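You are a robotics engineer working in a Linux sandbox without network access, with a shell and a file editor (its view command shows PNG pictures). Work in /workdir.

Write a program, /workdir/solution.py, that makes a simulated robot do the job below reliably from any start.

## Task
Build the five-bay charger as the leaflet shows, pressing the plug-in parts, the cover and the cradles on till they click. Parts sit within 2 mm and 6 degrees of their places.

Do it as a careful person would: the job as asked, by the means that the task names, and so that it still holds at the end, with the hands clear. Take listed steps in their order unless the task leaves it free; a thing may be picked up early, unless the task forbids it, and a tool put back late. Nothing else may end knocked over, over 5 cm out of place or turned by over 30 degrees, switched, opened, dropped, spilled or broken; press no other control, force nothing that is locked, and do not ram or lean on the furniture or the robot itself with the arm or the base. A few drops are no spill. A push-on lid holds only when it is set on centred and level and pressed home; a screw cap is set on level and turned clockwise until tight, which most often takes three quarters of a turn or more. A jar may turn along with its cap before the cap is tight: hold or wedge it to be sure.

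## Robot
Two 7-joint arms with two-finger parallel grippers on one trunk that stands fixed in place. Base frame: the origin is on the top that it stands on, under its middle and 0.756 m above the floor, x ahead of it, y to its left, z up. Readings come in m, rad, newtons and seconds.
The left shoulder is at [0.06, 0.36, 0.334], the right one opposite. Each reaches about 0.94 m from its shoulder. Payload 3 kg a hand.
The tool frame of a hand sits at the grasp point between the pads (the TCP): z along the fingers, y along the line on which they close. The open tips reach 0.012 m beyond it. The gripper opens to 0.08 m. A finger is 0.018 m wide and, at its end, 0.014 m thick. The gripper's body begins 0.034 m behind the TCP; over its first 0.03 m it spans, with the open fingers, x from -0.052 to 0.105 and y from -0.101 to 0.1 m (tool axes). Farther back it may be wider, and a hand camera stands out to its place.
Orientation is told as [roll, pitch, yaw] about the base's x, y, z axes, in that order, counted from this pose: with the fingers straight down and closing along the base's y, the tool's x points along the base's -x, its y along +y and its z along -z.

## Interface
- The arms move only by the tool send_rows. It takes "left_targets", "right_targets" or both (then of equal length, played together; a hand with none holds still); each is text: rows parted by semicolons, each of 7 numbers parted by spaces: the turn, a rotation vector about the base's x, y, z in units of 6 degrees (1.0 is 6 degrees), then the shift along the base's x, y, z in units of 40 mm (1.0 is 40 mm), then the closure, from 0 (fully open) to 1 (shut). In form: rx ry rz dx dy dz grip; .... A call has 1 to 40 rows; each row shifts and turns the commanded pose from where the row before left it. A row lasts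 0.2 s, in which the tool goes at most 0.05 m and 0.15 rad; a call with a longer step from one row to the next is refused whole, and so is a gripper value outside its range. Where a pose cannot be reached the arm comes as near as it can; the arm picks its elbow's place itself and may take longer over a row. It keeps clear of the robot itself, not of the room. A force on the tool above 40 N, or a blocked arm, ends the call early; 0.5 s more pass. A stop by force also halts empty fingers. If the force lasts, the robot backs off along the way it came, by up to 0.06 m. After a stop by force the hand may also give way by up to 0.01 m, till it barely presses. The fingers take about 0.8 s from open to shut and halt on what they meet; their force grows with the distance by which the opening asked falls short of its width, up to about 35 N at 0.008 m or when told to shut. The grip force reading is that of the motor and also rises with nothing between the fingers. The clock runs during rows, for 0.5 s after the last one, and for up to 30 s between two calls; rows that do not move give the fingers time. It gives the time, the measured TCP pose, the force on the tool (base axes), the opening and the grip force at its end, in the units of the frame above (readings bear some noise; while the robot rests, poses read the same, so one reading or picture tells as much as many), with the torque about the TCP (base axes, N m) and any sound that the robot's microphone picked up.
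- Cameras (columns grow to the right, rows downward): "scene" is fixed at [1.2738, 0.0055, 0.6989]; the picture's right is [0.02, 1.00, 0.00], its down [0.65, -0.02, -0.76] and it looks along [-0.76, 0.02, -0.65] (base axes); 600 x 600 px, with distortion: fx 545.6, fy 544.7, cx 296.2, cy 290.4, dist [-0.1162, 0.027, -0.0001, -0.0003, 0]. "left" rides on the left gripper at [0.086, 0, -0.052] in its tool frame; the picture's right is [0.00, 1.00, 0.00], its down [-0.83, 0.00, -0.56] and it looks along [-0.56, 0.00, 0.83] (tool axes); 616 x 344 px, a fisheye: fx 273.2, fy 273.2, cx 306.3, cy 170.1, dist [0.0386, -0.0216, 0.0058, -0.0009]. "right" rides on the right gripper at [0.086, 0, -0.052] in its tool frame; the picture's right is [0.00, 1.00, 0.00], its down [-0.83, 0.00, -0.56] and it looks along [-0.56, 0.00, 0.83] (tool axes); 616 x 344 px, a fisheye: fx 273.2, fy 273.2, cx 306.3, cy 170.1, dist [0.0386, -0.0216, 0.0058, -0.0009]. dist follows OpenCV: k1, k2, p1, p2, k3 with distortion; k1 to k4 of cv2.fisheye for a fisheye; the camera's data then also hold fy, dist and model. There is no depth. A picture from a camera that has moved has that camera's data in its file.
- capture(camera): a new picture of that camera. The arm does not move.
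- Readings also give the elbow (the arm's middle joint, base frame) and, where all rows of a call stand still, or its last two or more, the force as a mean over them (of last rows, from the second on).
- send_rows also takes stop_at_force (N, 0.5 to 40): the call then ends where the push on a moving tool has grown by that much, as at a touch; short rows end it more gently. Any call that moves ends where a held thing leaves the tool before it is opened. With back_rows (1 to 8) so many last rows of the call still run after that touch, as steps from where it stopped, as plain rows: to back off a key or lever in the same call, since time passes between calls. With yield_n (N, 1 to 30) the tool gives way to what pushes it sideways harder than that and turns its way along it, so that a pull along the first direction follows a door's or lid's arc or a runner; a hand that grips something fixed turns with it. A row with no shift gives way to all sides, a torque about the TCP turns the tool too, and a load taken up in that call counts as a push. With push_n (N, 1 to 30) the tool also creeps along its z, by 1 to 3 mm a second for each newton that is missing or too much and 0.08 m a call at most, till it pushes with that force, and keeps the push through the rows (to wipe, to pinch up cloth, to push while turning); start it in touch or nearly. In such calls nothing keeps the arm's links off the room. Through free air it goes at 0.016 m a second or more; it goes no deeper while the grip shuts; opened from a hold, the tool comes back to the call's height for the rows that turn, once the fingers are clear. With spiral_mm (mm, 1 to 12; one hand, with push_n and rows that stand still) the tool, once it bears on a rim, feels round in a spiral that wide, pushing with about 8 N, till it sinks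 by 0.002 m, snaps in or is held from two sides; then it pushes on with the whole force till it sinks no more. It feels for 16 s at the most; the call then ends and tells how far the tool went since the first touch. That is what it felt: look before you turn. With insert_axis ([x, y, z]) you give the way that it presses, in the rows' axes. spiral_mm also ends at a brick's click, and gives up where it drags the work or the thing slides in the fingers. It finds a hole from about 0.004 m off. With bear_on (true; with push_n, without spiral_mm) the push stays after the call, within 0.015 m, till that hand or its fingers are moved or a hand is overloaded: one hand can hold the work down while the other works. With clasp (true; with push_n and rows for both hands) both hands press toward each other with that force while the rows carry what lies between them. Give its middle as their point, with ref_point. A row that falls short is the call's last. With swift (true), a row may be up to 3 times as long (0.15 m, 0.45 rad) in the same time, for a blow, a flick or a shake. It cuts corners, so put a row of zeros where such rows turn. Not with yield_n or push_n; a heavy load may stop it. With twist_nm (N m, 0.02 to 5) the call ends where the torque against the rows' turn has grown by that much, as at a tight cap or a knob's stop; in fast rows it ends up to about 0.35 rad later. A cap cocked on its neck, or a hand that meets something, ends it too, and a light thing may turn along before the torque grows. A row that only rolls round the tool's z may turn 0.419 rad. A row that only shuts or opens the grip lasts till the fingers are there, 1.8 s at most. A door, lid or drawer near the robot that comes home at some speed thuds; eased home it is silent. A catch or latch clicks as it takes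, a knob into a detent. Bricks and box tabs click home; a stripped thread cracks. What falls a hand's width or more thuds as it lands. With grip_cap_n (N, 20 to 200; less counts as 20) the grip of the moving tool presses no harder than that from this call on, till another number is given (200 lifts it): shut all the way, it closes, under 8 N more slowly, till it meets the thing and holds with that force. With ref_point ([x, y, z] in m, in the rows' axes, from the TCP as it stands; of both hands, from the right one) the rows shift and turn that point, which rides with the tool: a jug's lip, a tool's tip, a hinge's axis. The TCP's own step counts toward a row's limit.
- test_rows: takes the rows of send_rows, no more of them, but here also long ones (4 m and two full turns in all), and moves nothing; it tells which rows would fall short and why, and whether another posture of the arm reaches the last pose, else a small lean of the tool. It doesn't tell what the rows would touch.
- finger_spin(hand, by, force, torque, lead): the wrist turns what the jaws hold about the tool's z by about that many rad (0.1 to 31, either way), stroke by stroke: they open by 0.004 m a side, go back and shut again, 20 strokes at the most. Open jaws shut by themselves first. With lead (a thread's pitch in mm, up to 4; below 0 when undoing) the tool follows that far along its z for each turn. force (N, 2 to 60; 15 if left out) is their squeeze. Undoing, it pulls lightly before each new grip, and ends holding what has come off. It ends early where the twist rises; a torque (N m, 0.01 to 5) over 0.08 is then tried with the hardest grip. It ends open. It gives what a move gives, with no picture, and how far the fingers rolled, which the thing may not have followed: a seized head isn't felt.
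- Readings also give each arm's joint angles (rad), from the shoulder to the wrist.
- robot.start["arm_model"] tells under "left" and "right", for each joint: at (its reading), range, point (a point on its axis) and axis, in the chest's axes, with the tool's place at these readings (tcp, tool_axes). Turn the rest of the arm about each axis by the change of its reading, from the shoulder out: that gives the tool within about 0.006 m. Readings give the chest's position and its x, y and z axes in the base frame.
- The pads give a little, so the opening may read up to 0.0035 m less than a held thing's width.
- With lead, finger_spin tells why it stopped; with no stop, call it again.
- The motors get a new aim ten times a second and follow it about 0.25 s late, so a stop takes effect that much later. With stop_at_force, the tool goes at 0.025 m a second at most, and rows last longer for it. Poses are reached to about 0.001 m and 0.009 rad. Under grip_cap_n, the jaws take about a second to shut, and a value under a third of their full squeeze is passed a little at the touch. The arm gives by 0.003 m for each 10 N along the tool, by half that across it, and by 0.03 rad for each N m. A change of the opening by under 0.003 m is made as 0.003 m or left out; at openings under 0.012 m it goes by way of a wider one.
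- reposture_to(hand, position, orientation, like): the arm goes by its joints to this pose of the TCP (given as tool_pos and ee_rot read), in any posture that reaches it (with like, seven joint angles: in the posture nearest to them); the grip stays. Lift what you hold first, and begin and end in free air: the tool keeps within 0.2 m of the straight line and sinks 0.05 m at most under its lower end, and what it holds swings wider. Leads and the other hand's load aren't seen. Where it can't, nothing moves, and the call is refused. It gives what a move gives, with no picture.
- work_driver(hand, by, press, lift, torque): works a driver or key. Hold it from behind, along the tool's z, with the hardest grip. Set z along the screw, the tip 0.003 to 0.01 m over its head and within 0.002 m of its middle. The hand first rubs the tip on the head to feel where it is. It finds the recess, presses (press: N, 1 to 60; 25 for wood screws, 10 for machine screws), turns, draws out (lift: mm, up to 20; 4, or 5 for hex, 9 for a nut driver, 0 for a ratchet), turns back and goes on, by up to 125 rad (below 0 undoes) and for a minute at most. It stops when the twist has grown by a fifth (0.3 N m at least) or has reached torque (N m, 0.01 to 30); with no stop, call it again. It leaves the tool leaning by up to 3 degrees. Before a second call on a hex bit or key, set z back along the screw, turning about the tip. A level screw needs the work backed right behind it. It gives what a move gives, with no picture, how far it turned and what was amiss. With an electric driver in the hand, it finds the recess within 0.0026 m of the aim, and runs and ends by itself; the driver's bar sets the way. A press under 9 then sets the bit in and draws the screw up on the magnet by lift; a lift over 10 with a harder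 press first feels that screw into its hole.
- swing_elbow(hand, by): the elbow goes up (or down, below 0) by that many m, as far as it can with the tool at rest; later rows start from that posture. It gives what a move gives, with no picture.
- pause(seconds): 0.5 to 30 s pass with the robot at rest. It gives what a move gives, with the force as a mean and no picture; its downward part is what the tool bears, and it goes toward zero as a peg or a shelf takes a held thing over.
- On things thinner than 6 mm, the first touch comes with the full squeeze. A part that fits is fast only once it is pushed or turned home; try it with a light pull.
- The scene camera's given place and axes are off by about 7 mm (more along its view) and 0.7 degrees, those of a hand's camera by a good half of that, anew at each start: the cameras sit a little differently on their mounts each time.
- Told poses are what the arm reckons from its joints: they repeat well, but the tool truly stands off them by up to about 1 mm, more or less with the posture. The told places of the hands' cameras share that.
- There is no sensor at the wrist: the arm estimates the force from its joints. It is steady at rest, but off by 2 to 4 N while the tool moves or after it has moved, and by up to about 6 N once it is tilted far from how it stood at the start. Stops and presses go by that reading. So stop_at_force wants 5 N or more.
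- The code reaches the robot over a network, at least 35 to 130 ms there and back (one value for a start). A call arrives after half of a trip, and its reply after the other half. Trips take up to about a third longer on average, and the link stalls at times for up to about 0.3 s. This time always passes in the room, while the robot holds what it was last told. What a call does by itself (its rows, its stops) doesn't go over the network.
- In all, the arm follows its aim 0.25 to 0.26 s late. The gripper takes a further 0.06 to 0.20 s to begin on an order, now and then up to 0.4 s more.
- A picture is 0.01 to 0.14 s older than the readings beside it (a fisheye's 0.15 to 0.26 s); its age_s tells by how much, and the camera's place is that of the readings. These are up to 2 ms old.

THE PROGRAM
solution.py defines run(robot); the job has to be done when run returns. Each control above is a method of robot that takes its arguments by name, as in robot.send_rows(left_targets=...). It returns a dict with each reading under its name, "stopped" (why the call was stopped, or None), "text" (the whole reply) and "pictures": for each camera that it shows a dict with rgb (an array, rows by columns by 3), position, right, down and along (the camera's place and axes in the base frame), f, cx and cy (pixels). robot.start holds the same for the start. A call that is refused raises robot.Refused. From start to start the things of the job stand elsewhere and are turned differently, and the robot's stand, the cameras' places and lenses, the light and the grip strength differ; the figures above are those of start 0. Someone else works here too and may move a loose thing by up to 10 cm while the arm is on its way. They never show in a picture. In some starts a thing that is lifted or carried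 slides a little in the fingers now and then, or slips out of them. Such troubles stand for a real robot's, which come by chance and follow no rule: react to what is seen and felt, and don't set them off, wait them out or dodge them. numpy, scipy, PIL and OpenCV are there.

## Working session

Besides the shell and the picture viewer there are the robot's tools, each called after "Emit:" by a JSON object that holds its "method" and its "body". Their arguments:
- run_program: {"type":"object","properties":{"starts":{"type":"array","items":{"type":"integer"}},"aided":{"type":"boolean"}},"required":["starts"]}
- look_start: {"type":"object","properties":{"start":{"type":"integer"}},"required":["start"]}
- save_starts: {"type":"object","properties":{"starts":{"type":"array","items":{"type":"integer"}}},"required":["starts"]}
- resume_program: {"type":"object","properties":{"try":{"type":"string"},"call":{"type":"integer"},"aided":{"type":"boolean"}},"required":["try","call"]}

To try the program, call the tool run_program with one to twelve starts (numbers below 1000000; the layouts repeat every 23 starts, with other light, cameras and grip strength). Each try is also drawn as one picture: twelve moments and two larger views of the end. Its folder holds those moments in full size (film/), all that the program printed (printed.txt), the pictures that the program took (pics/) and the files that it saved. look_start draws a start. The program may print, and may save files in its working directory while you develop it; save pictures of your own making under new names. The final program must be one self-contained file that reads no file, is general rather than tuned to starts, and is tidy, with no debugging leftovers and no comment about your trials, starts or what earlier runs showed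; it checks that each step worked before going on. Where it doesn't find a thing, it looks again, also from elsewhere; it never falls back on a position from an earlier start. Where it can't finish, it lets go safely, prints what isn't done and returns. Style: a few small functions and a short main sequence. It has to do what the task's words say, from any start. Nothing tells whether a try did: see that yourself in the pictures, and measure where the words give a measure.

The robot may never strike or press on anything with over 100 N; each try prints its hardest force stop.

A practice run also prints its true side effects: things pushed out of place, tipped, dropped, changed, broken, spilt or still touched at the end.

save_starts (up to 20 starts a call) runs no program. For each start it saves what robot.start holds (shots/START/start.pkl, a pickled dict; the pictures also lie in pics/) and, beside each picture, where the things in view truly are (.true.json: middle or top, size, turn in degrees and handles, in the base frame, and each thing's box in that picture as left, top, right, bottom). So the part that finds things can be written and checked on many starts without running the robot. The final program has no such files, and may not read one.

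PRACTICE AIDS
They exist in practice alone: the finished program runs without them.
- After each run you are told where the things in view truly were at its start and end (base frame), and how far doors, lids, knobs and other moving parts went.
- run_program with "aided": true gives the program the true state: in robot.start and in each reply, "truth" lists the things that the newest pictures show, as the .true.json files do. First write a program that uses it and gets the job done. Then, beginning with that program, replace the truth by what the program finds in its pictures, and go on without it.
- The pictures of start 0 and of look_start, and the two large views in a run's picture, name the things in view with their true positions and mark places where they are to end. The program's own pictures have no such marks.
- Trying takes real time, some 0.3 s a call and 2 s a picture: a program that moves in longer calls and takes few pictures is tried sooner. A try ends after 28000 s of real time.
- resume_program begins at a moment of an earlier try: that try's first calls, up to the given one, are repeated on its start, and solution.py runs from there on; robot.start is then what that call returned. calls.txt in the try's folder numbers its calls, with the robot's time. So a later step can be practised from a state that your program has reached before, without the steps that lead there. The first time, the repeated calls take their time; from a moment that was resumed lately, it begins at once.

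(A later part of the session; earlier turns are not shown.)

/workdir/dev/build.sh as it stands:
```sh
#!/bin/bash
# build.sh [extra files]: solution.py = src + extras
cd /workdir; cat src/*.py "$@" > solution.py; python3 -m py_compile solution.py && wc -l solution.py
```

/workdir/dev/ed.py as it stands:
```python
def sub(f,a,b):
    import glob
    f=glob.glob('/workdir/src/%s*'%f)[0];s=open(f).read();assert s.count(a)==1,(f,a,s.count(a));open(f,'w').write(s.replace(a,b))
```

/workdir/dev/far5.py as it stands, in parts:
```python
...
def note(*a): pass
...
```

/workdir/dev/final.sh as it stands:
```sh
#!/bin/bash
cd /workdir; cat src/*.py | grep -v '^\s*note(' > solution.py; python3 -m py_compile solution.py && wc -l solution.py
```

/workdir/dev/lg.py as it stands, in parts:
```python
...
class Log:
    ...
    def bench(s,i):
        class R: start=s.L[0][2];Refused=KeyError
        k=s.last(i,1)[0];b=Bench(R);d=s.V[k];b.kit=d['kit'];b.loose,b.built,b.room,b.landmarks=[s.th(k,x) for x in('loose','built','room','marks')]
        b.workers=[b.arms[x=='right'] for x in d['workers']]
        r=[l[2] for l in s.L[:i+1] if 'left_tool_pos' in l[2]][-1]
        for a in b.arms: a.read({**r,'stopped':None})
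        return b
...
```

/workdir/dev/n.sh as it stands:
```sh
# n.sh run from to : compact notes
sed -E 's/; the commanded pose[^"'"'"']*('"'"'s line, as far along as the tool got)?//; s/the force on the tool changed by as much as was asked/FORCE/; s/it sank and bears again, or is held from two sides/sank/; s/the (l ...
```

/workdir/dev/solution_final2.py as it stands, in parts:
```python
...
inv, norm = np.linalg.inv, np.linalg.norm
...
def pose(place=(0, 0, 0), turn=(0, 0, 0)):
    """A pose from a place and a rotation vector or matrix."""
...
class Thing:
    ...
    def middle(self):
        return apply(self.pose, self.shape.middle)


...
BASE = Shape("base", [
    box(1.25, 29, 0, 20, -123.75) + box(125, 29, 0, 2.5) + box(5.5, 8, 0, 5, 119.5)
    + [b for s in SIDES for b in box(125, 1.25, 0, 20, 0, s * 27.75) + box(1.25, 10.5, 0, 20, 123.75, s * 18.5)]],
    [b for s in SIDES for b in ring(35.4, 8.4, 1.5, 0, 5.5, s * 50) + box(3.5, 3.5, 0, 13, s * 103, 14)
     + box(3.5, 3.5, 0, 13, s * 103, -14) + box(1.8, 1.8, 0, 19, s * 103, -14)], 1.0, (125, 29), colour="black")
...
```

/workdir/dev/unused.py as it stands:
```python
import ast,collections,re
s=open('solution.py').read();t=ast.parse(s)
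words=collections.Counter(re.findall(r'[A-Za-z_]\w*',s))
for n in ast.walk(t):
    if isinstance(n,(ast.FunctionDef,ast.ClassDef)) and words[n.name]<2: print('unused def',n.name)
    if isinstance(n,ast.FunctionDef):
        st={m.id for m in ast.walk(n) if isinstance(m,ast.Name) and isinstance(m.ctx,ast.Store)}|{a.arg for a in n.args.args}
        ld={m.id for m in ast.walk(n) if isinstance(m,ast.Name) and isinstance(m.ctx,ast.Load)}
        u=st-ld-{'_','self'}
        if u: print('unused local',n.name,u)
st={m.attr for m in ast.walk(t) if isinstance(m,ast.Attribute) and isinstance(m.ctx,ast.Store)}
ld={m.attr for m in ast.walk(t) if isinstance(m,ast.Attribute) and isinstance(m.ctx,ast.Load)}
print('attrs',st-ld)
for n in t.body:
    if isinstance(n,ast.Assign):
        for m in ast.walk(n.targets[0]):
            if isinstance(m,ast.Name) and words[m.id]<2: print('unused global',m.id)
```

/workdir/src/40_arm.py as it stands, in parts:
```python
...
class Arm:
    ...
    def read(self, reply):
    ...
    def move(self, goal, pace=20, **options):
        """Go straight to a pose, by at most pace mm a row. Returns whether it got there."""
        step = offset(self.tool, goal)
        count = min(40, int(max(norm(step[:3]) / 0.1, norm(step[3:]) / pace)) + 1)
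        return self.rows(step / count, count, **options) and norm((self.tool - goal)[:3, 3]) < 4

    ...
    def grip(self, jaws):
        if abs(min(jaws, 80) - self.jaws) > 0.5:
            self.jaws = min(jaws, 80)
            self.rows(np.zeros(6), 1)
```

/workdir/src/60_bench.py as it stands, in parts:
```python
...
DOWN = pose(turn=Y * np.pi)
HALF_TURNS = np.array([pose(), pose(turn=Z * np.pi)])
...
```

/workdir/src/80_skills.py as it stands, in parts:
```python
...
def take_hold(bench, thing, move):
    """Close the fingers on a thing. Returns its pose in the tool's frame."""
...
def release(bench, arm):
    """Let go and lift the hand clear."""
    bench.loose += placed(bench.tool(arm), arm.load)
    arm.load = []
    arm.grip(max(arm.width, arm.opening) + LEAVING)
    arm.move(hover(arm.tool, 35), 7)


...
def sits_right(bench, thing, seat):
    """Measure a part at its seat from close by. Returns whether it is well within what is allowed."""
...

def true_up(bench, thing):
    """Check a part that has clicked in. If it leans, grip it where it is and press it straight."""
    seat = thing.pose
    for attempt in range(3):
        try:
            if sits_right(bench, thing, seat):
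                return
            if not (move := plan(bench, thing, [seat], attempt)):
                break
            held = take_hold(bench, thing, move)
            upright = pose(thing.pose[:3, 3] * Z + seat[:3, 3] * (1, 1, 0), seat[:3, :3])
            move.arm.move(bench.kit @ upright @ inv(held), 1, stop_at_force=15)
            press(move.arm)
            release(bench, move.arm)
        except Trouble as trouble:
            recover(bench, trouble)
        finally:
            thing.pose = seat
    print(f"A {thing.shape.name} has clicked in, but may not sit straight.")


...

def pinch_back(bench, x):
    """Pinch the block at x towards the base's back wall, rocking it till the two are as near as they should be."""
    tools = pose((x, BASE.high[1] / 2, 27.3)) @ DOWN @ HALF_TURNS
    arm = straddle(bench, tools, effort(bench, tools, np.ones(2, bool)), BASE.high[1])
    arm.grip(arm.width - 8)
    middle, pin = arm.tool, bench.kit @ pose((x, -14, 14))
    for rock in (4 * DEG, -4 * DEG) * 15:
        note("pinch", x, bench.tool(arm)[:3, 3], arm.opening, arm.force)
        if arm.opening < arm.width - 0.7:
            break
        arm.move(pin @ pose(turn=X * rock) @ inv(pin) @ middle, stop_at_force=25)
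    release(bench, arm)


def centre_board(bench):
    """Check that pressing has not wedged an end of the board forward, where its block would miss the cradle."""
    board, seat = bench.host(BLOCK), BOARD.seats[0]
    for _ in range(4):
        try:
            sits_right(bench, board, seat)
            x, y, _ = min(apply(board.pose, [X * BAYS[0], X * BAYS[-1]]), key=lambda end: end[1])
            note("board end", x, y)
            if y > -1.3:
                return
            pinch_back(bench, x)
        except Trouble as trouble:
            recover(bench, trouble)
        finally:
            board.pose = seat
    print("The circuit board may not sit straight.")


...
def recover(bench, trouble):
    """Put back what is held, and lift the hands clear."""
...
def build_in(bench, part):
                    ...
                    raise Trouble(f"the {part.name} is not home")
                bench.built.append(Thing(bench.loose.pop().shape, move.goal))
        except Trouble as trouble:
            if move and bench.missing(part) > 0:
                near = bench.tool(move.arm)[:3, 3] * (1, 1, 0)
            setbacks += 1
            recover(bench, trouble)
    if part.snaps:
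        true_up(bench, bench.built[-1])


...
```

```bash
cd /workdir; bash dev/n.sh 027_start57 555 575 110; bash dev/n.sh 025_start1 8 30 130 | head -12; bash dev/n.sh 024_start1 25 40 110 | head -8; python3 - <<'E'
exec(open('/workdir/dev/lg.py').read())
G=Log('052_start1013')
print([(i,l[2].get('heard')) for i,l in enumerate(G.L) if l[2].get('heard')])
G=Log('027_start57')
print([(i,l[2].get('heard')) for i,l in enumerate(G.L) if l[2].get('heard')])
E
```

```text
[557] pinch 92.12 [.17 -.29 .16 -.09 -.53 .14] 30.3 [-2.2 -1.4 1.6]
[558] pinch 92.12 [4.18 .12 .09 -.39 -1.86 1.74] 30.0 [.4 -.1 -2.9]
[559] pinch 92.12 [-3.38 -.4 -.03 .15 .87 1.54] 30.0 [-1.7 -2 6.6]
[560] pinch 92.12 [3.09 -.29 -.01 .13 -1.54 .24] 29.7 [1 -.5 2.]
[561] pinch 92.12 [-2.69 -.29 .21 .22 .79 1.24] 29.7 [-4.7 -.3 10.5]
[562] pinch 92.12 [3.5 -.62 .23 .18 -1.9 .24] 29.4 [-1.3 .5 5.5]
[563] TEXT ['heard: pop']
[563] pinch 92.12 [-3.32 -.12 .21 .23 .94 .24] 27.0 [-3 1.9 9.]
[564] TEXT ['heard: snap']
[572] SEATED board [.66 -.01 .03 -.05 .39 .28] .7
[572] board end -92.05 .39
[12] TEXT ['heard: pop']
[23] TEXT ['heard: snap']
[27] TEXT ['heard: pop']
[31] TEXT ['heard: snap']
[(255, 'snap'), (315, 'snap'), (372, 'thud'), (431, 'snap'), (533, 'snap'), (604, 'snap'), (671, 'snap'), (741, 'pop'), (772, 'snap'), (806, 'snap'), (840, 'snap'), (872, 'snap'), (905, 'snap'), (945, 'snap')]
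[(226, 'snap'), (299, 'snap'), (345, 'snap'), (408, 'snap'), (469, 'snap'), (536, 'snap'), (563, 'pop'), (564, 'snap'), (595, 'snap'), (630, 'snap'), (684, 'snap'), (716, 'snap'), (754, 'snap'), (794, 'snap')]
```

```bash
cd /workdir && export OMP_NUM_THREADS=1 OPENBLAS_NUM_THREADS=1 && python3 - <<'E'
exec(open('dev/ed.py').read())
sub('80','''def true_up(bench, thing):
    """Check a part that has clicked in. If it leans, grip it where it is and press it straight."""''','''def true_up(bench, thing, clicked):
    """Check a part that was pressed in. If it leans or has popped loose, grip it where it is and press it straight."""''')
sub('80','''            if sits_right(bench, thing, seat):
                return''','''            if sits_right(bench, thing, seat) and clicked:
                return''')
sub('80','''            held = take_hold(bench, thing, move)
''','''            move.arm.clicked = clicked
            held = take_hold(bench, thing, move)
''')
sub('80','''            release(bench, move.arm)
        except''','''            release(bench, move.arm)
            clicked = move.arm.clicked
        except''')
sub('80','''has clicked in, but may not sit straight.''','''was pressed in, but may not sit straight and fast.''')
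sub('80','''    tools = pose((x, BASE.high[1] / 2, 27.3)) @ DOWN @ HALF_TURNS
''','''    tools = pose((0.96 * x, BASE.high[1] / 2, 27.3)) @ DOWN @ HALF_TURNS  # a little inwards, clear of the base's pin
''')
sub('80','''    arm.grip(arm.width - 8)
''','''    arm.clicked = True
    arm.grip(arm.width - 8)
''')
sub('80','''@ inv(pin) @ middle, stop_at_force=25)
    release(bench, arm)
''','''@ inv(pin) @ middle, stop_at_force=25)
    release(bench, arm)
    true_up(bench, min(bench.built, key=lambda thing: abs(thing.middle[0] - x)), arm.clicked)
''')
sub('80','''                return
            pinch_back(bench, x)
        except Trouble as trouble:
            recover(bench, trouble)
        finally:
            board.pose = seat
''','''                return
            pinch_back(bench, x)
        except Trouble as trouble:
            recover(bench, trouble)
''')
sub('80','''            note("board end", x, y)
''','''            board.pose = seat
            note("board end", x, y)
''')
E
cat > dev/g2.py <<'E'
def test(b): centre_board(b)
E
cat > dev/g3.py <<'E'
def test(b):
    b.arms[0].width=29
    true_up(b,min(b.built, key=lambda thing: abs(thing.middle[0] - 92)),False);centre_board(b)
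E
python3 dev/res.py 052_start1013 746 dev/g3.py
```

```text
1750 solution.py
```

Emit:
{"method": "resume_program", "body": {"try": "052_start1013", "call": 746}}

```text
start 1013: the program ran to its end; ended at 1260 s after 32 calls; force stops 0; side effects: none; picture: runs/053_start1013/film.png
truly, at the start (base frame, m): power inlet middle [0.489, 0.076, 0.01], turned 60.0 degrees; ballast bar middle [0.366, 0.093, 0.008], turned 146.0 degrees; ballast bar middle [0.715, 0.38, 0.008], turned 107.0 degrees; charger circuit board middle [0.587, 0.172, 0.015], turned 33.0 degrees; contact block middle [0.838, 0.12, 0.0], turned 80.0 degrees; contact block middle [0.867, 0.163, 0.009], turned 57.0 degrees; contact block middle [0.822, 0.384, 0.009], turned -46.0 degrees; contact block middle [0.711, 0.266, 0.009], turned 85.0 degrees; contact block middle [0.844, 0.253, 0.009], turned -112.0 degrees; controller module middle [0.865, 0.338, 0.01], turned 51.0 degrees; charger cover middle [0.532, 0.235, 0.017], turned 33.0 degrees; charger cradle middle [0.556, -0.043, 0.018], turned -68.0 degrees; charger cradle middle [0.443, -0.061, 0.018], turned 33.0 degrees; charger cradle middle [0.384, -0.172, 0.012], turned 100.0 degrees; charger cradle middle [0.457, 0.041, 0.018], turned 33.0 degrees; charger cradle middle [0.278, 0.036, 0.018], turned 1.0 degrees
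truly, at the end (base frame, m): power inlet middle [0.74, 0.161, 0.015], turned 34.0 degrees; charger circuit board middle [0.639, 0.094, 0.021], turned 33.0 degrees; contact block middle [0.674, 0.124, 0.032], turned 34.0 degrees; contact block middle [0.713, 0.149, 0.032], turned 34.0 degrees; contact block middle [0.597, 0.074, 0.032], turned 34.0 degrees; contact block middle [0.559, 0.048, 0.032], turned -146.0 degrees; contact block middle [0.636, 0.099, 0.032], turned 33.0 degrees; controller module middle [0.626, 0.072, 0.027], turned 33.0 degrees; charger cover middle [0.532, 0.235, 0.017], turned 33.0 degrees; charger cradle middle [0.556, -0.043, 0.018], turned -68.0 degrees; charger cradle middle [0.444, -0.061, 0.018], turned 33.0 degrees; charger cradle middle [0.384, -0.172, 0.012], turned 99.0 degrees; charger cradle middle [0.458, 0.042, 0.018], turned 34.0 degrees; charger cradle middle [0.278, 0.036, 0.018], turned 1.0 degrees; charger base middle [0.639, 0.094, 0.013], turned 33.0 degrees; charger kit pallet middle [0.597, 0.157, 0.003], turned 33.0 degrees
```

```bash
cd /workdir && bash dev/n.sh 053_start1013 0 999 120; python3 dev/res.py 052_start1013 681 dev/g2.py
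```

```text
[9] SEATED block [-.37 .19 .59 .32 -.16 1.61] .67
[9] plan 4.39 left 12.0 [0 0 -9.] twist 0 tilt [0, 0, 0] [92 6 21.6] [0 0 1.]
[12] last look [.22 .03 .05 .31 -.02 .31] .67 1.0 111
[14] gripped 12.0 11.1 [.39 -.78 -.26] [-.6 .6 .9]
[16] TEXT ['heard: snap']
[17] push [-51.77 171.91 -.25 712.9 149.4 39.5] [-3 2.7 21.5] True [-.24 .08 -1.]
[26] SEATED block [-.62 .21 -.08 .12 -.04 .42] .66
[32] SEATED board [.52 -.03 -.15 .06 -.34 .17] .75
[32] board end 92.06 -.55
[32] time 59.52 16.23
1748 solution.py
```

Emit:
{"method": "resume_program", "body": {"try": "052_start1013", "call": 681}}

```text
start 1013: the program ran to its end; ended at 1158 s after 34 calls; force stops 0; side effects: none; picture: runs/054_start1013/film.png
truly, at the start (base frame, m): power inlet middle [0.489, 0.076, 0.01], turned 60.0 degrees; ballast bar middle [0.366, 0.093, 0.008], turned 146.0 degrees; ballast bar middle [0.715, 0.38, 0.008], turned 107.0 degrees; charger circuit board middle [0.587, 0.172, 0.015], turned 33.0 degrees; contact block middle [0.838, 0.12, 0.0], turned 80.0 degrees; contact block middle [0.867, 0.163, 0.009], turned 57.0 degrees; contact block middle [0.822, 0.384, 0.009], turned -46.0 degrees; contact block middle [0.711, 0.266, 0.009], turned 85.0 degrees; contact block middle [0.844, 0.253, 0.009], turned -112.0 degrees; controller module middle [0.865, 0.338, 0.01], turned 51.0 degrees; charger cover middle [0.532, 0.235, 0.017], turned 33.0 degrees; charger cradle middle [0.556, -0.043, 0.018], turned -68.0 degrees; charger cradle middle [0.443, -0.061, 0.018], turned 33.0 degrees; charger cradle middle [0.384, -0.172, 0.012], turned 100.0 degrees; charger cradle middle [0.457, 0.041, 0.018], turned 33.0 degrees; charger cradle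 middle [0.278, 0.036, 0.018], turned 1.0 degrees
truly, at the end (base frame, m): power inlet middle [0.738, 0.16, 0.015], turned 33.0 degrees; charger circuit board middle [0.638, 0.094, 0.021], turned 33.0 degrees; contact block middle [0.673, 0.124, 0.032], turned 34.0 degrees; contact block middle [0.711, 0.15, 0.032], turned 33.0 degrees; contact block middle [0.596, 0.074, 0.032], turned 34.0 degrees; contact block middle [0.557, 0.048, 0.032], turned -146.0 degrees; contact block middle [0.634, 0.099, 0.032], turned 33.0 degrees; controller module middle [0.625, 0.072, 0.027], turned 33.0 degrees; charger cover middle [0.532, 0.235, 0.017], turned 33.0 degrees; charger cradle middle [0.556, -0.043, 0.018], turned -68.0 degrees; charger cradle middle [0.443, -0.061, 0.018], turned 33.0 degrees; charger cradle middle [0.384, -0.172, 0.012], turned 99.0 degrees; charger cradle middle [0.457, 0.042, 0.018], turned 34.0 degrees; charger cradle middle [0.278, 0.036, 0.018], turned 1.0 degrees; charger base middle [0.638, 0.093, 0.013], turned 33.0 degrees; charger kit pallet middle [0.597, 0.157, 0.003], turned 33.0 degrees
```

```bash
cd /workdir && bash dev/n.sh 054_start1013 0 999 120 | head -50
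```

```text
[6] SEATED board [.73 .09 -.68 .52 -1.61 .24] .76
[6] board end 92.51 -2.64
[11] pinch 92.51 [88.71 13.91 27.39] 30.4 [.4 -2.1 .]
[12] pinch 92.51 [88.94 12.81 28.89] 30.3 [1.2 -3.4 -2.2]
[13] pinch 92.51 [90.34 15.48 29.09] 30.1 [-1.6 1 5.4]
[14] pinch 92.51 [89.08 13.19 28.09] 30.0 [.8 2.5 2.5]
[15] pinch 92.51 [88.87 15.25 29.09] 29.8 [-.4 3.4 9.6]
[16] pinch 92.51 [88.89 12.36 27.59] 29.7 [-.4 3.2 8.7]
[17] pinch 92.51 [89.15 14.58 28.49] 29.7 [-.8 2.5 12.6]
[18] pinch 92.51 [88.97 12.67 27.09] 29.4 [4.2 2.6 8.]
[19] pinch 92.51 [88.9 15.11 27.59] 26.8 [1.1 2.5 11.7]
[28] SEATED block [-.53 .07 -.12 .05 -0 .42] .7
[34] SEATED board [.57 -.05 .03 .2 .39 .26] .77
[34] board end -91.79 .38
[34] time 64.14 4.86
```

```bash
cd /workdir && grep -n 'true_up' src/*; sed -i 's/true_up(bench, bench.built\[-1\])$/true_up(bench, bench.built[-1], move.arm.clicked)/' src/80_skills.py; bash dev/final.sh && python3 dev/unused.py; awk 'length>120' solution.py; grep -n -E 'note\(|_HOME|o6\(|truth|pickle|open\(' solution.py; sed -n '/^def insert/,/^def sits_right/p;/^def centre_board/,/^def slide_tray/p;/^def build_in/,$p' solution.py; python3 - <<'E'
import ast
t=ast.parse(open('/workdir/solution.py').read())
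F={n.name:n.args for n in t.body if isinstance(n,ast.FunctionDef)}
for c in ast.walk(t):
    if isinstance(c,ast.Call) and isinstance(c.func,ast.Name) and c.func.id in F and not any(isinstance(a,ast.Starred) for a in c.args):
        a=F[c.func.id];n=len(c.args)+len(c.keywords)
        if not len(a.args)-len(a.defaults)<=n<=len(a.args): print('ARITY',c.func.id,c.lineno)
E
cp solution.py dev/solution_final3.py
```

```text
src/80_skills.py:154:def true_up(bench, thing, clicked):
src/80_skills.py:203:    true_up(bench, min(bench.built, key=lambda thing: abs(thing.middle[0] - x)), arm.clicked)
src/80_skills.py:357:        true_up(bench, bench.built[-1])
1674 solution.py
unused def run
attrs set()
def insert(bench, arm, seat):
    """Lower the part into its seat, feeling round for the way in if it catches, press it home and let go."""
    part = arm.load[0].shape
    home, arm.clicked = line_up(bench, arm, seat, bench.host(part), (0.5, 0.5, 0.6, 0.8, 1, 1.2)), False
    arm.move(raised(arm.tool, (home - arm.tool)[2, 3] - 1), 0.8, stop_at_force=10)
    if (arm.tool - home)[2, 3] > 0.6 * part.depth:
        arm.push(12, spiral_mm=3)
    entered = arm.clicked or (arm.tool - home)[2, 3] < part.depth - 1
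    if part.host is BOARD or entered and part.snaps:  # a plug may stick in the very mouth of its socket
        press(arm)
    elif entered:
        arm.push(10)
    if arm.clicked:
        arm.load = []
        bench.built.append(Thing(part, seat))
    elif (arm.tool - home)[2, 3] > part.depth - 1:
        raise Trouble(f"the {part.name} does not go into its seat")
    release(bench, arm)


def sits_right(bench, thing, seat):
def centre_board(bench):
    """Check that pressing has not wedged an end of the board forward, where its block would miss the cradle."""
    board, seat = bench.host(BLOCK), BOARD.seats[0]
    for _ in range(4):
        try:
            sits_right(bench, board, seat)
            x, y, _ = min(apply(board.pose, [X * BAYS[0], X * BAYS[-1]]), key=lambda end: end[1])
            board.pose = seat
            if y > -1.3:
                return
            pinch_back(bench, x)
        except Trouble as trouble:
            recover(bench, trouble)
    print("The circuit board may not sit straight.")


def slide_tray(bench, goal):
def build_in(bench, part):
    """Bring one more part of this kind into a seat."""
    seats = [seat @ twin for seat in bench.free_seats(part) for twin in part.twins]
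    near, count, setbacks, moves = np.zeros(3), len(bench.built), 0, 0
    while len(bench.built) == count:
        if setbacks > 8 or moves > 16:
            raise Trouble(f"a {part.name} could not be built in")
        move = None
        try:
            thing = locate(bench, part, near, setbacks)
            near = thing.middle
            if not (move := plan(bench, thing, seats, setbacks + moves // 4)):
                near, moves = get_at(bench, thing), moves + 3
                continue
            pick(bench, thing, move)
            near, moves = move.goal[:3, 3], moves + 1
            if not move.ends_in(seats):
                set_down(bench, move.arm, move.goal)
                setbacks = 0
                continue
            insert(bench, move.arm, move.goal)
            if not move.arm.clicked:
                if part.snaps or not sits_right(bench, bench.loose[-1], move.goal):
                    raise Trouble(f"the {part.name} is not home")
                bench.built.append(Thing(bench.loose.pop().shape, move.goal))
        except Trouble as trouble:
            if move and bench.missing(part) > 0:
                near = bench.tool(move.arm)[:3, 3] * (1, 1, 0)
            setbacks += 1
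            recover(bench, trouble)
    if part.snaps:
        true_up(bench, bench.built[-1], move.arm.clicked)


def run(robot):
    bench, steps = Bench(robot), (INLET, BAR, BOARD, MODULE, BLOCK, COVER, CRADLE)
    try:
        survey(bench, 230)
        draw_tray_near(bench)
        for part in steps:
            while bench.free_seats(part):
                build_in(bench, part)
            if part is BLOCK:
                centre_board(bench)
                put_tray_back(bench)
        print("The charger is built.")
    except Trouble as trouble:
        left = [f"{len(bench.free_seats(part))} {part.name}" for part in steps if bench.free_seats(part)]
        print(f"Stopped, as {trouble}. Not built in: {', '.join(left)}.")
        with contextlib.suppress(Trouble):
            put_tray_back(bench)
    for arm in bench.workers:
        with contextlib.suppress(Trouble):
            bench.travel(arm, arm.parked)
```

```bash
cd /workdir && cmp solution.py dev/solution_final3.py && echo same && wc solution.py && python3 -c "import ast;ast.parse(open('solution.py').read())" && ls
```

```text
same
 1674 11370 88597 solution.py
__pycache__
camlib.py
dev
mont.py
pics
runs
shots
solution.py
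src
src_bak1
src_bak2
src_bak3
src_bak4
src_bak5
src_bak6
src_bak7
src_bak8
src_bak9
start0
tab.py
v
```

Emit:
{"method": "run_program", "body": {"starts": [6900,6901,6902,6903,6904,6905]}}

```text
start 6900: the program ran to its end; ended at 1354 s after 880 calls; force stops 0; side effects: none; picture: runs/055_start6900/film.png
truly, at the start (base frame, m): power inlet middle [0.228, -0.022, 0.009], turned 155.0 degrees; ballast bar middle [0.312, 0.048, 0.007], turned -1.0 degrees; ballast bar middle [0.676, 0.345, 0.007], turned -75.0 degrees; charger circuit board middle [0.537, 0.138, 0.014], turned 37.0 degrees; contact block middle [0.832, 0.179, 0.008], turned -141.0 degrees; contact block middle [0.869, 0.152, -0.001], turned -91.0 degrees; contact block middle [0.712, 0.047, -0.001], turned 149.0 degrees; contact block middle [0.708, 0.167, 0.008], turned 66.0 degrees; contact block middle [0.817, 0.095, -0.001], turned 101.0 degrees; controller module middle [0.749, 0.071, 0.0], turned 38.0 degrees; charger cover middle [0.487, 0.206, 0.016], turned 37.0 degrees; charger cradle middle [0.473, -0.043, 0.016], turned 26.0 degrees; charger cradle middle [0.407, -0.103, 0.016], turned 37.0 degrees; charger cradle middle [0.391, -0.194, 0.012], turned -53.0 degrees; charger cradle middle [0.314, -0.089, 0.016], turned 24.0 degrees; charger cradle middle [0.381, -0.01, 0.016], turned 66.0 degrees
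truly, at the end (base frame, m): power inlet middle [0.689, 0.135, 0.014], turned 37.0 degrees; contact block middle [0.588, 0.068, 0.031], turned 37.0 degrees; contact block middle [0.551, 0.04, 0.031], turned 37.0 degrees; contact block middle [0.515, 0.013, 0.031], turned -143.0 degrees; charger cover middle [0.592, 0.063, 0.028], turned 37.0 degrees; charger cradle middle [0.666, 0.118, 0.048], turned 37.0 degrees; charger cradle middle [0.592, 0.063, 0.048], turned 37.0 degrees; charger cradle middle [0.556, 0.035, 0.048], turned 37.0 degrees; charger cradle middle [0.629, 0.091, 0.048], turned 37.0 degrees; charger cradle middle [0.519, 0.008, 0.048], turned 37.0 degrees
Setback: the ballast bar no longer lies where it was.
The charger is built.

start 6901: the program ran to its end; ended at 1281 s after 840 calls; force stops 0; side effects: none; picture: runs/055_start6901/film.png
truly, at the start (base frame, m): power inlet middle [0.489, 0.076, 0.015], turned 60.0 degrees; ballast bar middle [0.366, 0.093, 0.013], turned 146.0 degrees; ballast bar middle [0.715, 0.38, 0.013], turned 107.0 degrees; charger circuit board middle [0.587, 0.172, 0.02], turned 33.0 degrees; contact block middle [0.838, 0.12, 0.005], turned 80.0 degrees; contact block middle [0.867, 0.163, 0.014], turned 57.0 degrees; contact block middle [0.822, 0.384, 0.014], turned -46.0 degrees; contact block middle [0.711, 0.266, 0.014], turned 85.0 degrees; contact block middle [0.844, 0.253, 0.014], turned -112.0 degrees; controller module middle [0.865, 0.338, 0.015], turned 51.0 degrees; charger cover middle [0.532, 0.235, 0.022], turned 33.0 degrees; charger cradle middle [0.556, -0.043, 0.023], turned -68.0 degrees; charger cradle middle [0.443, -0.061, 0.023], turned 33.0 degrees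; charger cradle middle [0.384, -0.172, 0.017], turned 100.0 degrees; charger cradle middle [0.457, 0.041, 0.023], turned 33.0 degrees; charger cradle middle [0.278, 0.036, 0.023], turned 1.0 degrees
truly, at the end (base frame, m): power inlet middle [0.74, 0.16, 0.02], turned 33.0 degrees; contact block middle [0.674, 0.124, 0.037], turned -147.0 degrees; contact block middle [0.712, 0.15, 0.037], turned 33.0 degrees; contact block middle [0.597, 0.074, 0.037], turned 33.0 degrees; contact block middle [0.559, 0.048, 0.037], turned -147.0 degrees; contact block middle [0.636, 0.099, 0.037], turned 33.0 degrees; charger cover middle [0.639, 0.094, 0.034], turned 33.0 degrees; charger cradle middle [0.716, 0.145, 0.054], turned 33.0 degrees; charger cradle middle [0.639, 0.094, 0.054], turned 33.0 degrees; charger cradle middle [0.601, 0.069, 0.054], turned 33.0 degrees; charger cradle middle [0.562, 0.043, 0.054], turned 33.0 degrees; charger cradle middle [0.677, 0.119, 0.054], turned 33.0 degrees
The charger is built.

start 6902: the program ran to its end; ended at 1197 s after 787 calls; force stops 0; side effects: none; picture: runs/055_start6902/film.png
truly, at the start (base frame, m): power inlet middle [0.319, -0.054, 0.01], turned -104.0 degrees; ballast bar middle [0.304, 0.062, 0.008], turned 149.0 degrees; ballast bar middle [0.614, 0.405, 0.008], turned 112.0 degrees; charger circuit board middle [0.511, 0.169, 0.015], turned 51.0 degrees; contact block middle [0.818, 0.252, 0.0], turned 78.0 degrees; contact block middle [0.734, 0.218, 0.009], turned -156.0 degrees; contact block middle [0.754, 0.373, 0.01], turned -98.0 degrees; contact block middle [0.796, 0.158, 0.0], turned -106.0 degrees; contact block middle [0.77, 0.255, 0.009], turned 41.0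 degrees; controller module middle [0.734, 0.421, 0.01], turned -72.0 degrees; charger cover middle [0.421, 0.207, 0.016], turned -125.0 degrees; charger cradle middle [0.546, -0.036, 0.017], turned -38.0 degrees; charger cradle middle [0.446, -0.097, 0.017], turned 51.0 degrees; charger cradle middle [0.46, -0.181, 0.014], turned 69.0 degrees; charger cradle middle [0.269, 0.003, 0.017], turned -42.0 degrees; charger cradle middle [0.401, -0.018, 0.017], turned -138.0 degrees
truly, at the end (base frame, m): power inlet middle [0.66, 0.205, 0.015], turned 51.0 degrees; contact block middle [0.579, 0.114, 0.031], turned 51.0 degrees; contact block middle [0.522, 0.043, 0.031], turned -128.0 degrees; contact block middle [0.551, 0.078, 0.031], turned 52.0 degrees; contact block middle [0.608, 0.15, 0.031], turned -129.0 degrees; charger cover middle [0.584, 0.111, 0.028], turned 51.0 degrees; charger cradle middle [0.642, 0.183, 0.048], turned 52.0 degrees; charger cradle middle [0.584, 0.111, 0.048], turned 51.0 degrees; charger cradle middle [0.613, 0.147, 0.048], turned 51.0 degrees; charger cradle middle [0.555, 0.075, 0.048], turned 51.0 degrees; charger cradle middle [0.526, 0.039, 0.048], turned 51.0 degrees
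Setback: the fingers missed the ballast bar.
The charger is built.

start 6903: the program ran to its end; ended at 1567 s after 979 calls; force stops 0; side effects: none; picture: runs/055_start6903/film.png
truly, at the start (base frame, m): power inlet middle [0.235, -0.114, 0.007], turned 113.0 degrees; ballast bar middle [0.289, -0.041, 0.004], turned 138.0 degrees; ballast bar middle [0.65, 0.071, 0.004], turned -72.0 degrees; charger circuit board middle [0.483, -0.034, 0.012], turned 15.0 degrees; contact block middle [0.7, 0.033, 0.005], turned 66.0 degrees; contact block middle [0.674, -0.171, -0.003], turned -173.0 degrees; contact block middle [0.753, 0.07, 0.005], turned -111.0 degrees; contact block middle [0.716, -0.137, 0.005], turned 46.0 degrees; contact block middle [0.772, -0.164, -0.004], turned -46.0 degrees; controller module middle [0.751, 0.016, 0.006], turned -19.0 degrees; charger cover middle [0.462, 0.047, 0.013], turned 15.0 degrees; charger cradle middle [0.342, -0.229, 0.014], turned 116.0 degrees; charger cradle middle [0.176, -0.099, 0.014], turned -179.0 degrees; charger cradle middle [0.218, -0.268, 0.014], turned -48.0 degrees; charger cradle middle [0.335, -0.106, 0.014], turned -170.0 degrees; charger cradle middle [0.427, -0.237, 0.01], turned 70.0 degrees
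truly, at the end (base frame, m): power inlet middle [0.625, -0.094, 0.012], turned 15.0 degrees; contact block middle [0.506, -0.12, 0.028], turned 15.0 degrees; contact block middle [0.417, -0.143, 0.028], turned 15.0 degrees; contact block middle [0.461, -0.131, 0.028], turned 15.0 degrees; charger cover middle [0.507, -0.125, 0.025], turned 15.0 degrees; charger cradle middle [0.463, -0.137, 0.045], turned 15.0 degrees; charger cradle middle [0.418, -0.148, 0.045], turned 15.0 degrees; charger cradle middle [0.507, -0.125, 0.045], turned 15.0 degrees; charger cradle middle [0.552, -0.113, 0.045], turned 15.0 degrees; charger cradle middle [0.596, -0.101, 0.045], turned 15.0 degrees
The charger is built.

start 6904: the program ran to its end; ended at 1279 s after 831 calls; force stops 0; side effects: none; picture: runs/055_start6904/film.png
truly, at the start (base frame, m): power inlet middle [0.305, 0.038, 0.014], turned -147.0 degrees; ballast bar middle [0.355, 0.086, 0.012], turned -161.0 degrees; ballast bar middle [0.682, 0.407, 0.012], turned -73.0 degrees; charger circuit board middle [0.56, 0.217, 0.019], turned 52.0 degrees; contact block middle [0.844, 0.238, 0.004], turned -14.0 degrees; contact block middle [0.821, 0.267, 0.009], turned -150.0 degrees; contact block middle [0.776, 0.508, 0.005], turned -51.0 degrees; contact block middle [0.661, 0.362, 0.013], turned 35.0 degrees; contact block middle [0.721, 0.35, 0.013], turned 48.0 degrees; controller module middle [0.841, 0.362, 0.014], turned 175.0 degrees; charger cover middle [0.494, 0.268, 0.021], turned 52.0 degrees; charger cradle middle [0.671, 0.102, 0.021], turned 133.0 degrees; charger cradle middle [0.554, -0.028, 0.021], turned 132.0 degrees; charger cradle middle [0.413, -0.062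, 0.021], turned -108.0 degrees; charger cradle middle [0.479, 0.072, 0.021], turned 124.0 degrees; charger cradle middle [0.469, -0.136, 0.021], turned -50.0 degrees
truly, at the end (base frame, m): power inlet middle [0.708, 0.254, 0.019], turned 52.0 degrees; contact block middle [0.629, 0.163, 0.035], turned 52.0 degrees; contact block middle [0.601, 0.127, 0.035], turned 52.0 degrees; contact block middle [0.572, 0.09, 0.035], turned -128.0 degrees; charger cover middle [0.633, 0.159, 0.033], turned 52.0 degrees; charger cradle middle [0.69, 0.231, 0.053], turned 52.0 degrees; charger cradle middle [0.633, 0.159, 0.053], turned 52.0 degrees; charger cradle middle [0.662, 0.195, 0.053], turned 52.0 degrees; charger cradle middle [0.576, 0.086, 0.053], turned 51.0 degrees; charger cradle middle [0.605, 0.123, 0.053], turned 52.0 degrees
Setback: the contact block slipped out of the fingers.
Setback: the contact block no longer lies where it was.
The charger is built.

start 6905: the program ran to its end; ended at 1349 s after 885 calls; force stops 0; side effects: none; picture: runs/055_start6905/film.png
truly, at the start (base frame, m): power inlet middle [0.336, -0.004, 0.008], turned -88.0 degrees; ballast bar middle [0.3, 0.102, 0.005], turned -23.0 degrees; ballast bar middle [0.678, 0.367, 0.005], turned -139.0 degrees; charger circuit board middle [0.55, 0.161, 0.013], turned 38.0 degrees; contact block middle [0.809, 0.244, 0.006], turned 70.0 degrees; contact block middle [0.839, 0.21, 0.006], turned 106.0 degrees; contact block middle [0.608, 0.153, 0.006], turned -141.0 degrees; contact block middle [0.773, 0.139, 0.006], turned -18.0 degrees; contact block middle [0.762, 0.31, 0.006], turned -131.0 degrees; controller module middle [0.89, 0.349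, -0.002], turned 29.0 degrees; charger cover middle [0.498, 0.227, 0.014], turned 38.0 degrees; charger cradle middle [0.568, -0.033, 0.015], turned -11.0 degrees; charger cradle middle [0.372, -0.124, 0.015], turned 111.0 degrees; charger cradle middle [0.411, -0.178, 0.01], turned -52.0 degrees; charger cradle middle [0.412, 0.004, 0.015], turned 38.0 degrees; charger cradle middle [0.24, -0.022, 0.013], turned 161.0 degrees
truly, at the end (base frame, m): power inlet middle [0.701, 0.162, 0.013], turned 38.0 degrees; contact block middle [0.675, 0.149, 0.029], turned 38.0 degrees; contact block middle [0.603, 0.092, 0.029], turned 38.0 degrees; contact block middle [0.639, 0.121, 0.029], turned -141.0 degrees; contact block middle [0.531, 0.035, 0.029], turned -140.0 degrees; contact block middle [0.567, 0.064, 0.029], turned 38.0 degrees; charger cover middle [0.607, 0.088, 0.026], turned 38.0 degrees; charger cradle middle [0.679, 0.144, 0.046], turned 38.0 degrees; charger cradle middle [0.607, 0.088, 0.046], turned 38.0 degrees; charger cradle middle [0.643, 0.116, 0.046], turned 39.0 degrees; charger cradle middle [0.535, 0.031, 0.046], turned 38.0 degrees; charger cradle middle [0.571, 0.059, 0.046], turned 38.0 degrees
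The charger is built.
```

View /workdir/runs/055_start6904/film.png

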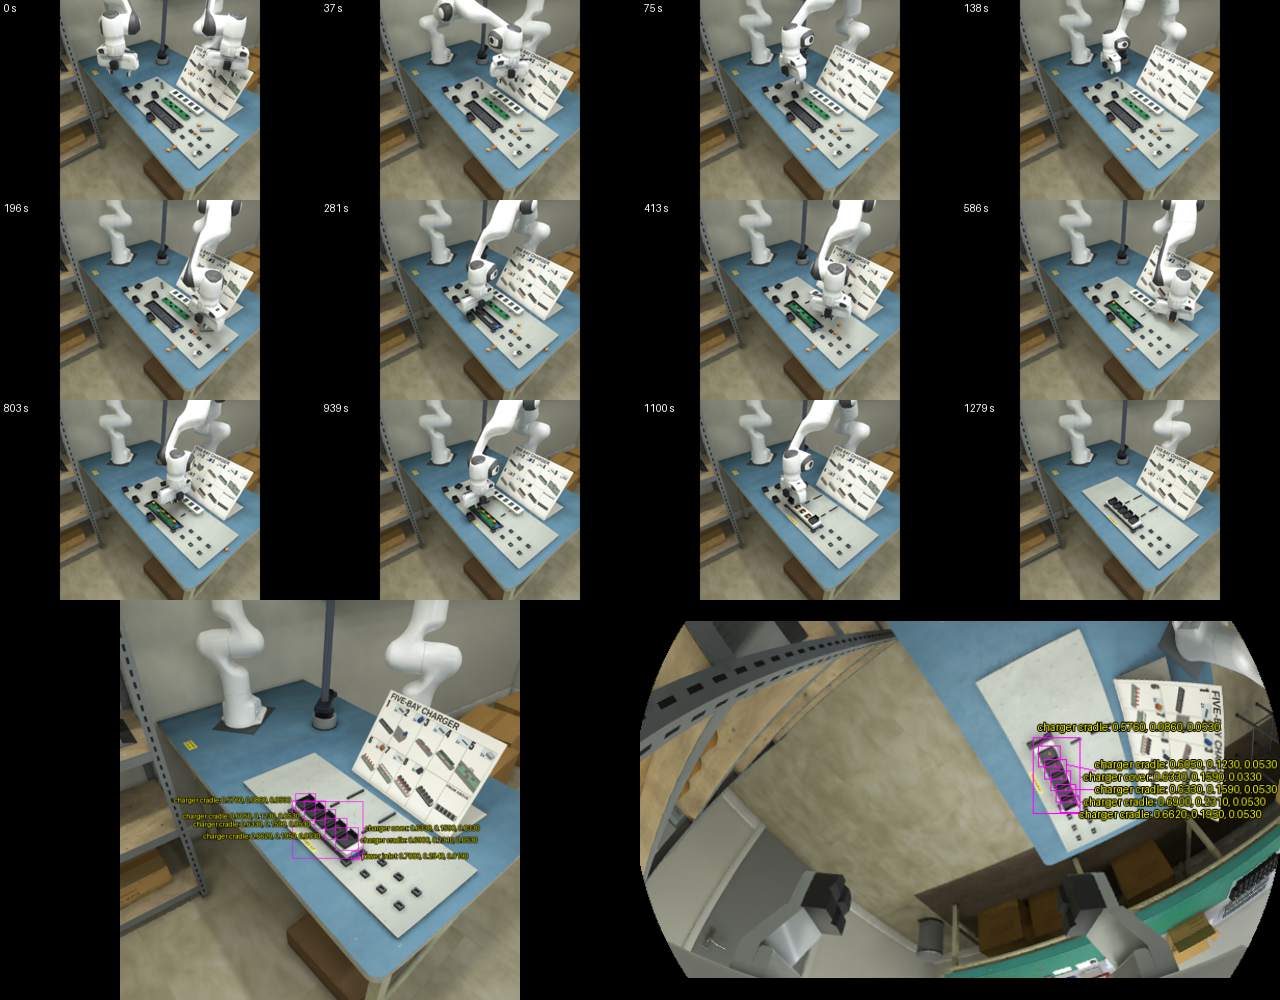

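```bash
cd /workdir && cat dev/seat.py | head -60; ls runs/055_start6904 runs/055_start6904/film; ls runs/055_start6904/pics | wc -l
```

```text
import sys,glob,re,numpy as np,collections
W=collections.defaultdict(list)
for run in sys.argv[1:]:
  for d in sorted(glob.glob(f'/workdir/runs/{run}*')):
    for l in open(d+'/notes.txt'):
        m=re.match(r'\[(\d+)\] SEATED ([a-z ]+) \[(.*)\] (.*)',l)
        if m:
            v=np.array(m[3].split(),float);W[m[2]].append((round(np.linalg.norm(v[3:]),1),round(np.linalg.norm(v[:3]),1),float(m[4]),d.split('start')[1],int(m[1])))
for k,v in W.items():
    f=lambda L:' '.join('%.1fmm/%.1fdeg/%.2f@%s:%d'%x for x in L)
    print(k,len(v),'|',f(sorted(v)[-3:]),'|',f(sorted(v,key=lambda x:x[1])[-2:]),'|',f(sorted(v,key=lambda x:x[2])[:1]))
runs/055_start6904:
calls.txt
film
film.png
pics
printed.txt
solution.py

runs/055_start6904/film:
00_0s.png
01_37s.png
02_75s.png
03_138s.png
04_196s.png
05_281s.png
06_413s.png
07_586s.png
08_803s.png
09_939s.png
10_1100s.png
11_1279s.png
492
```

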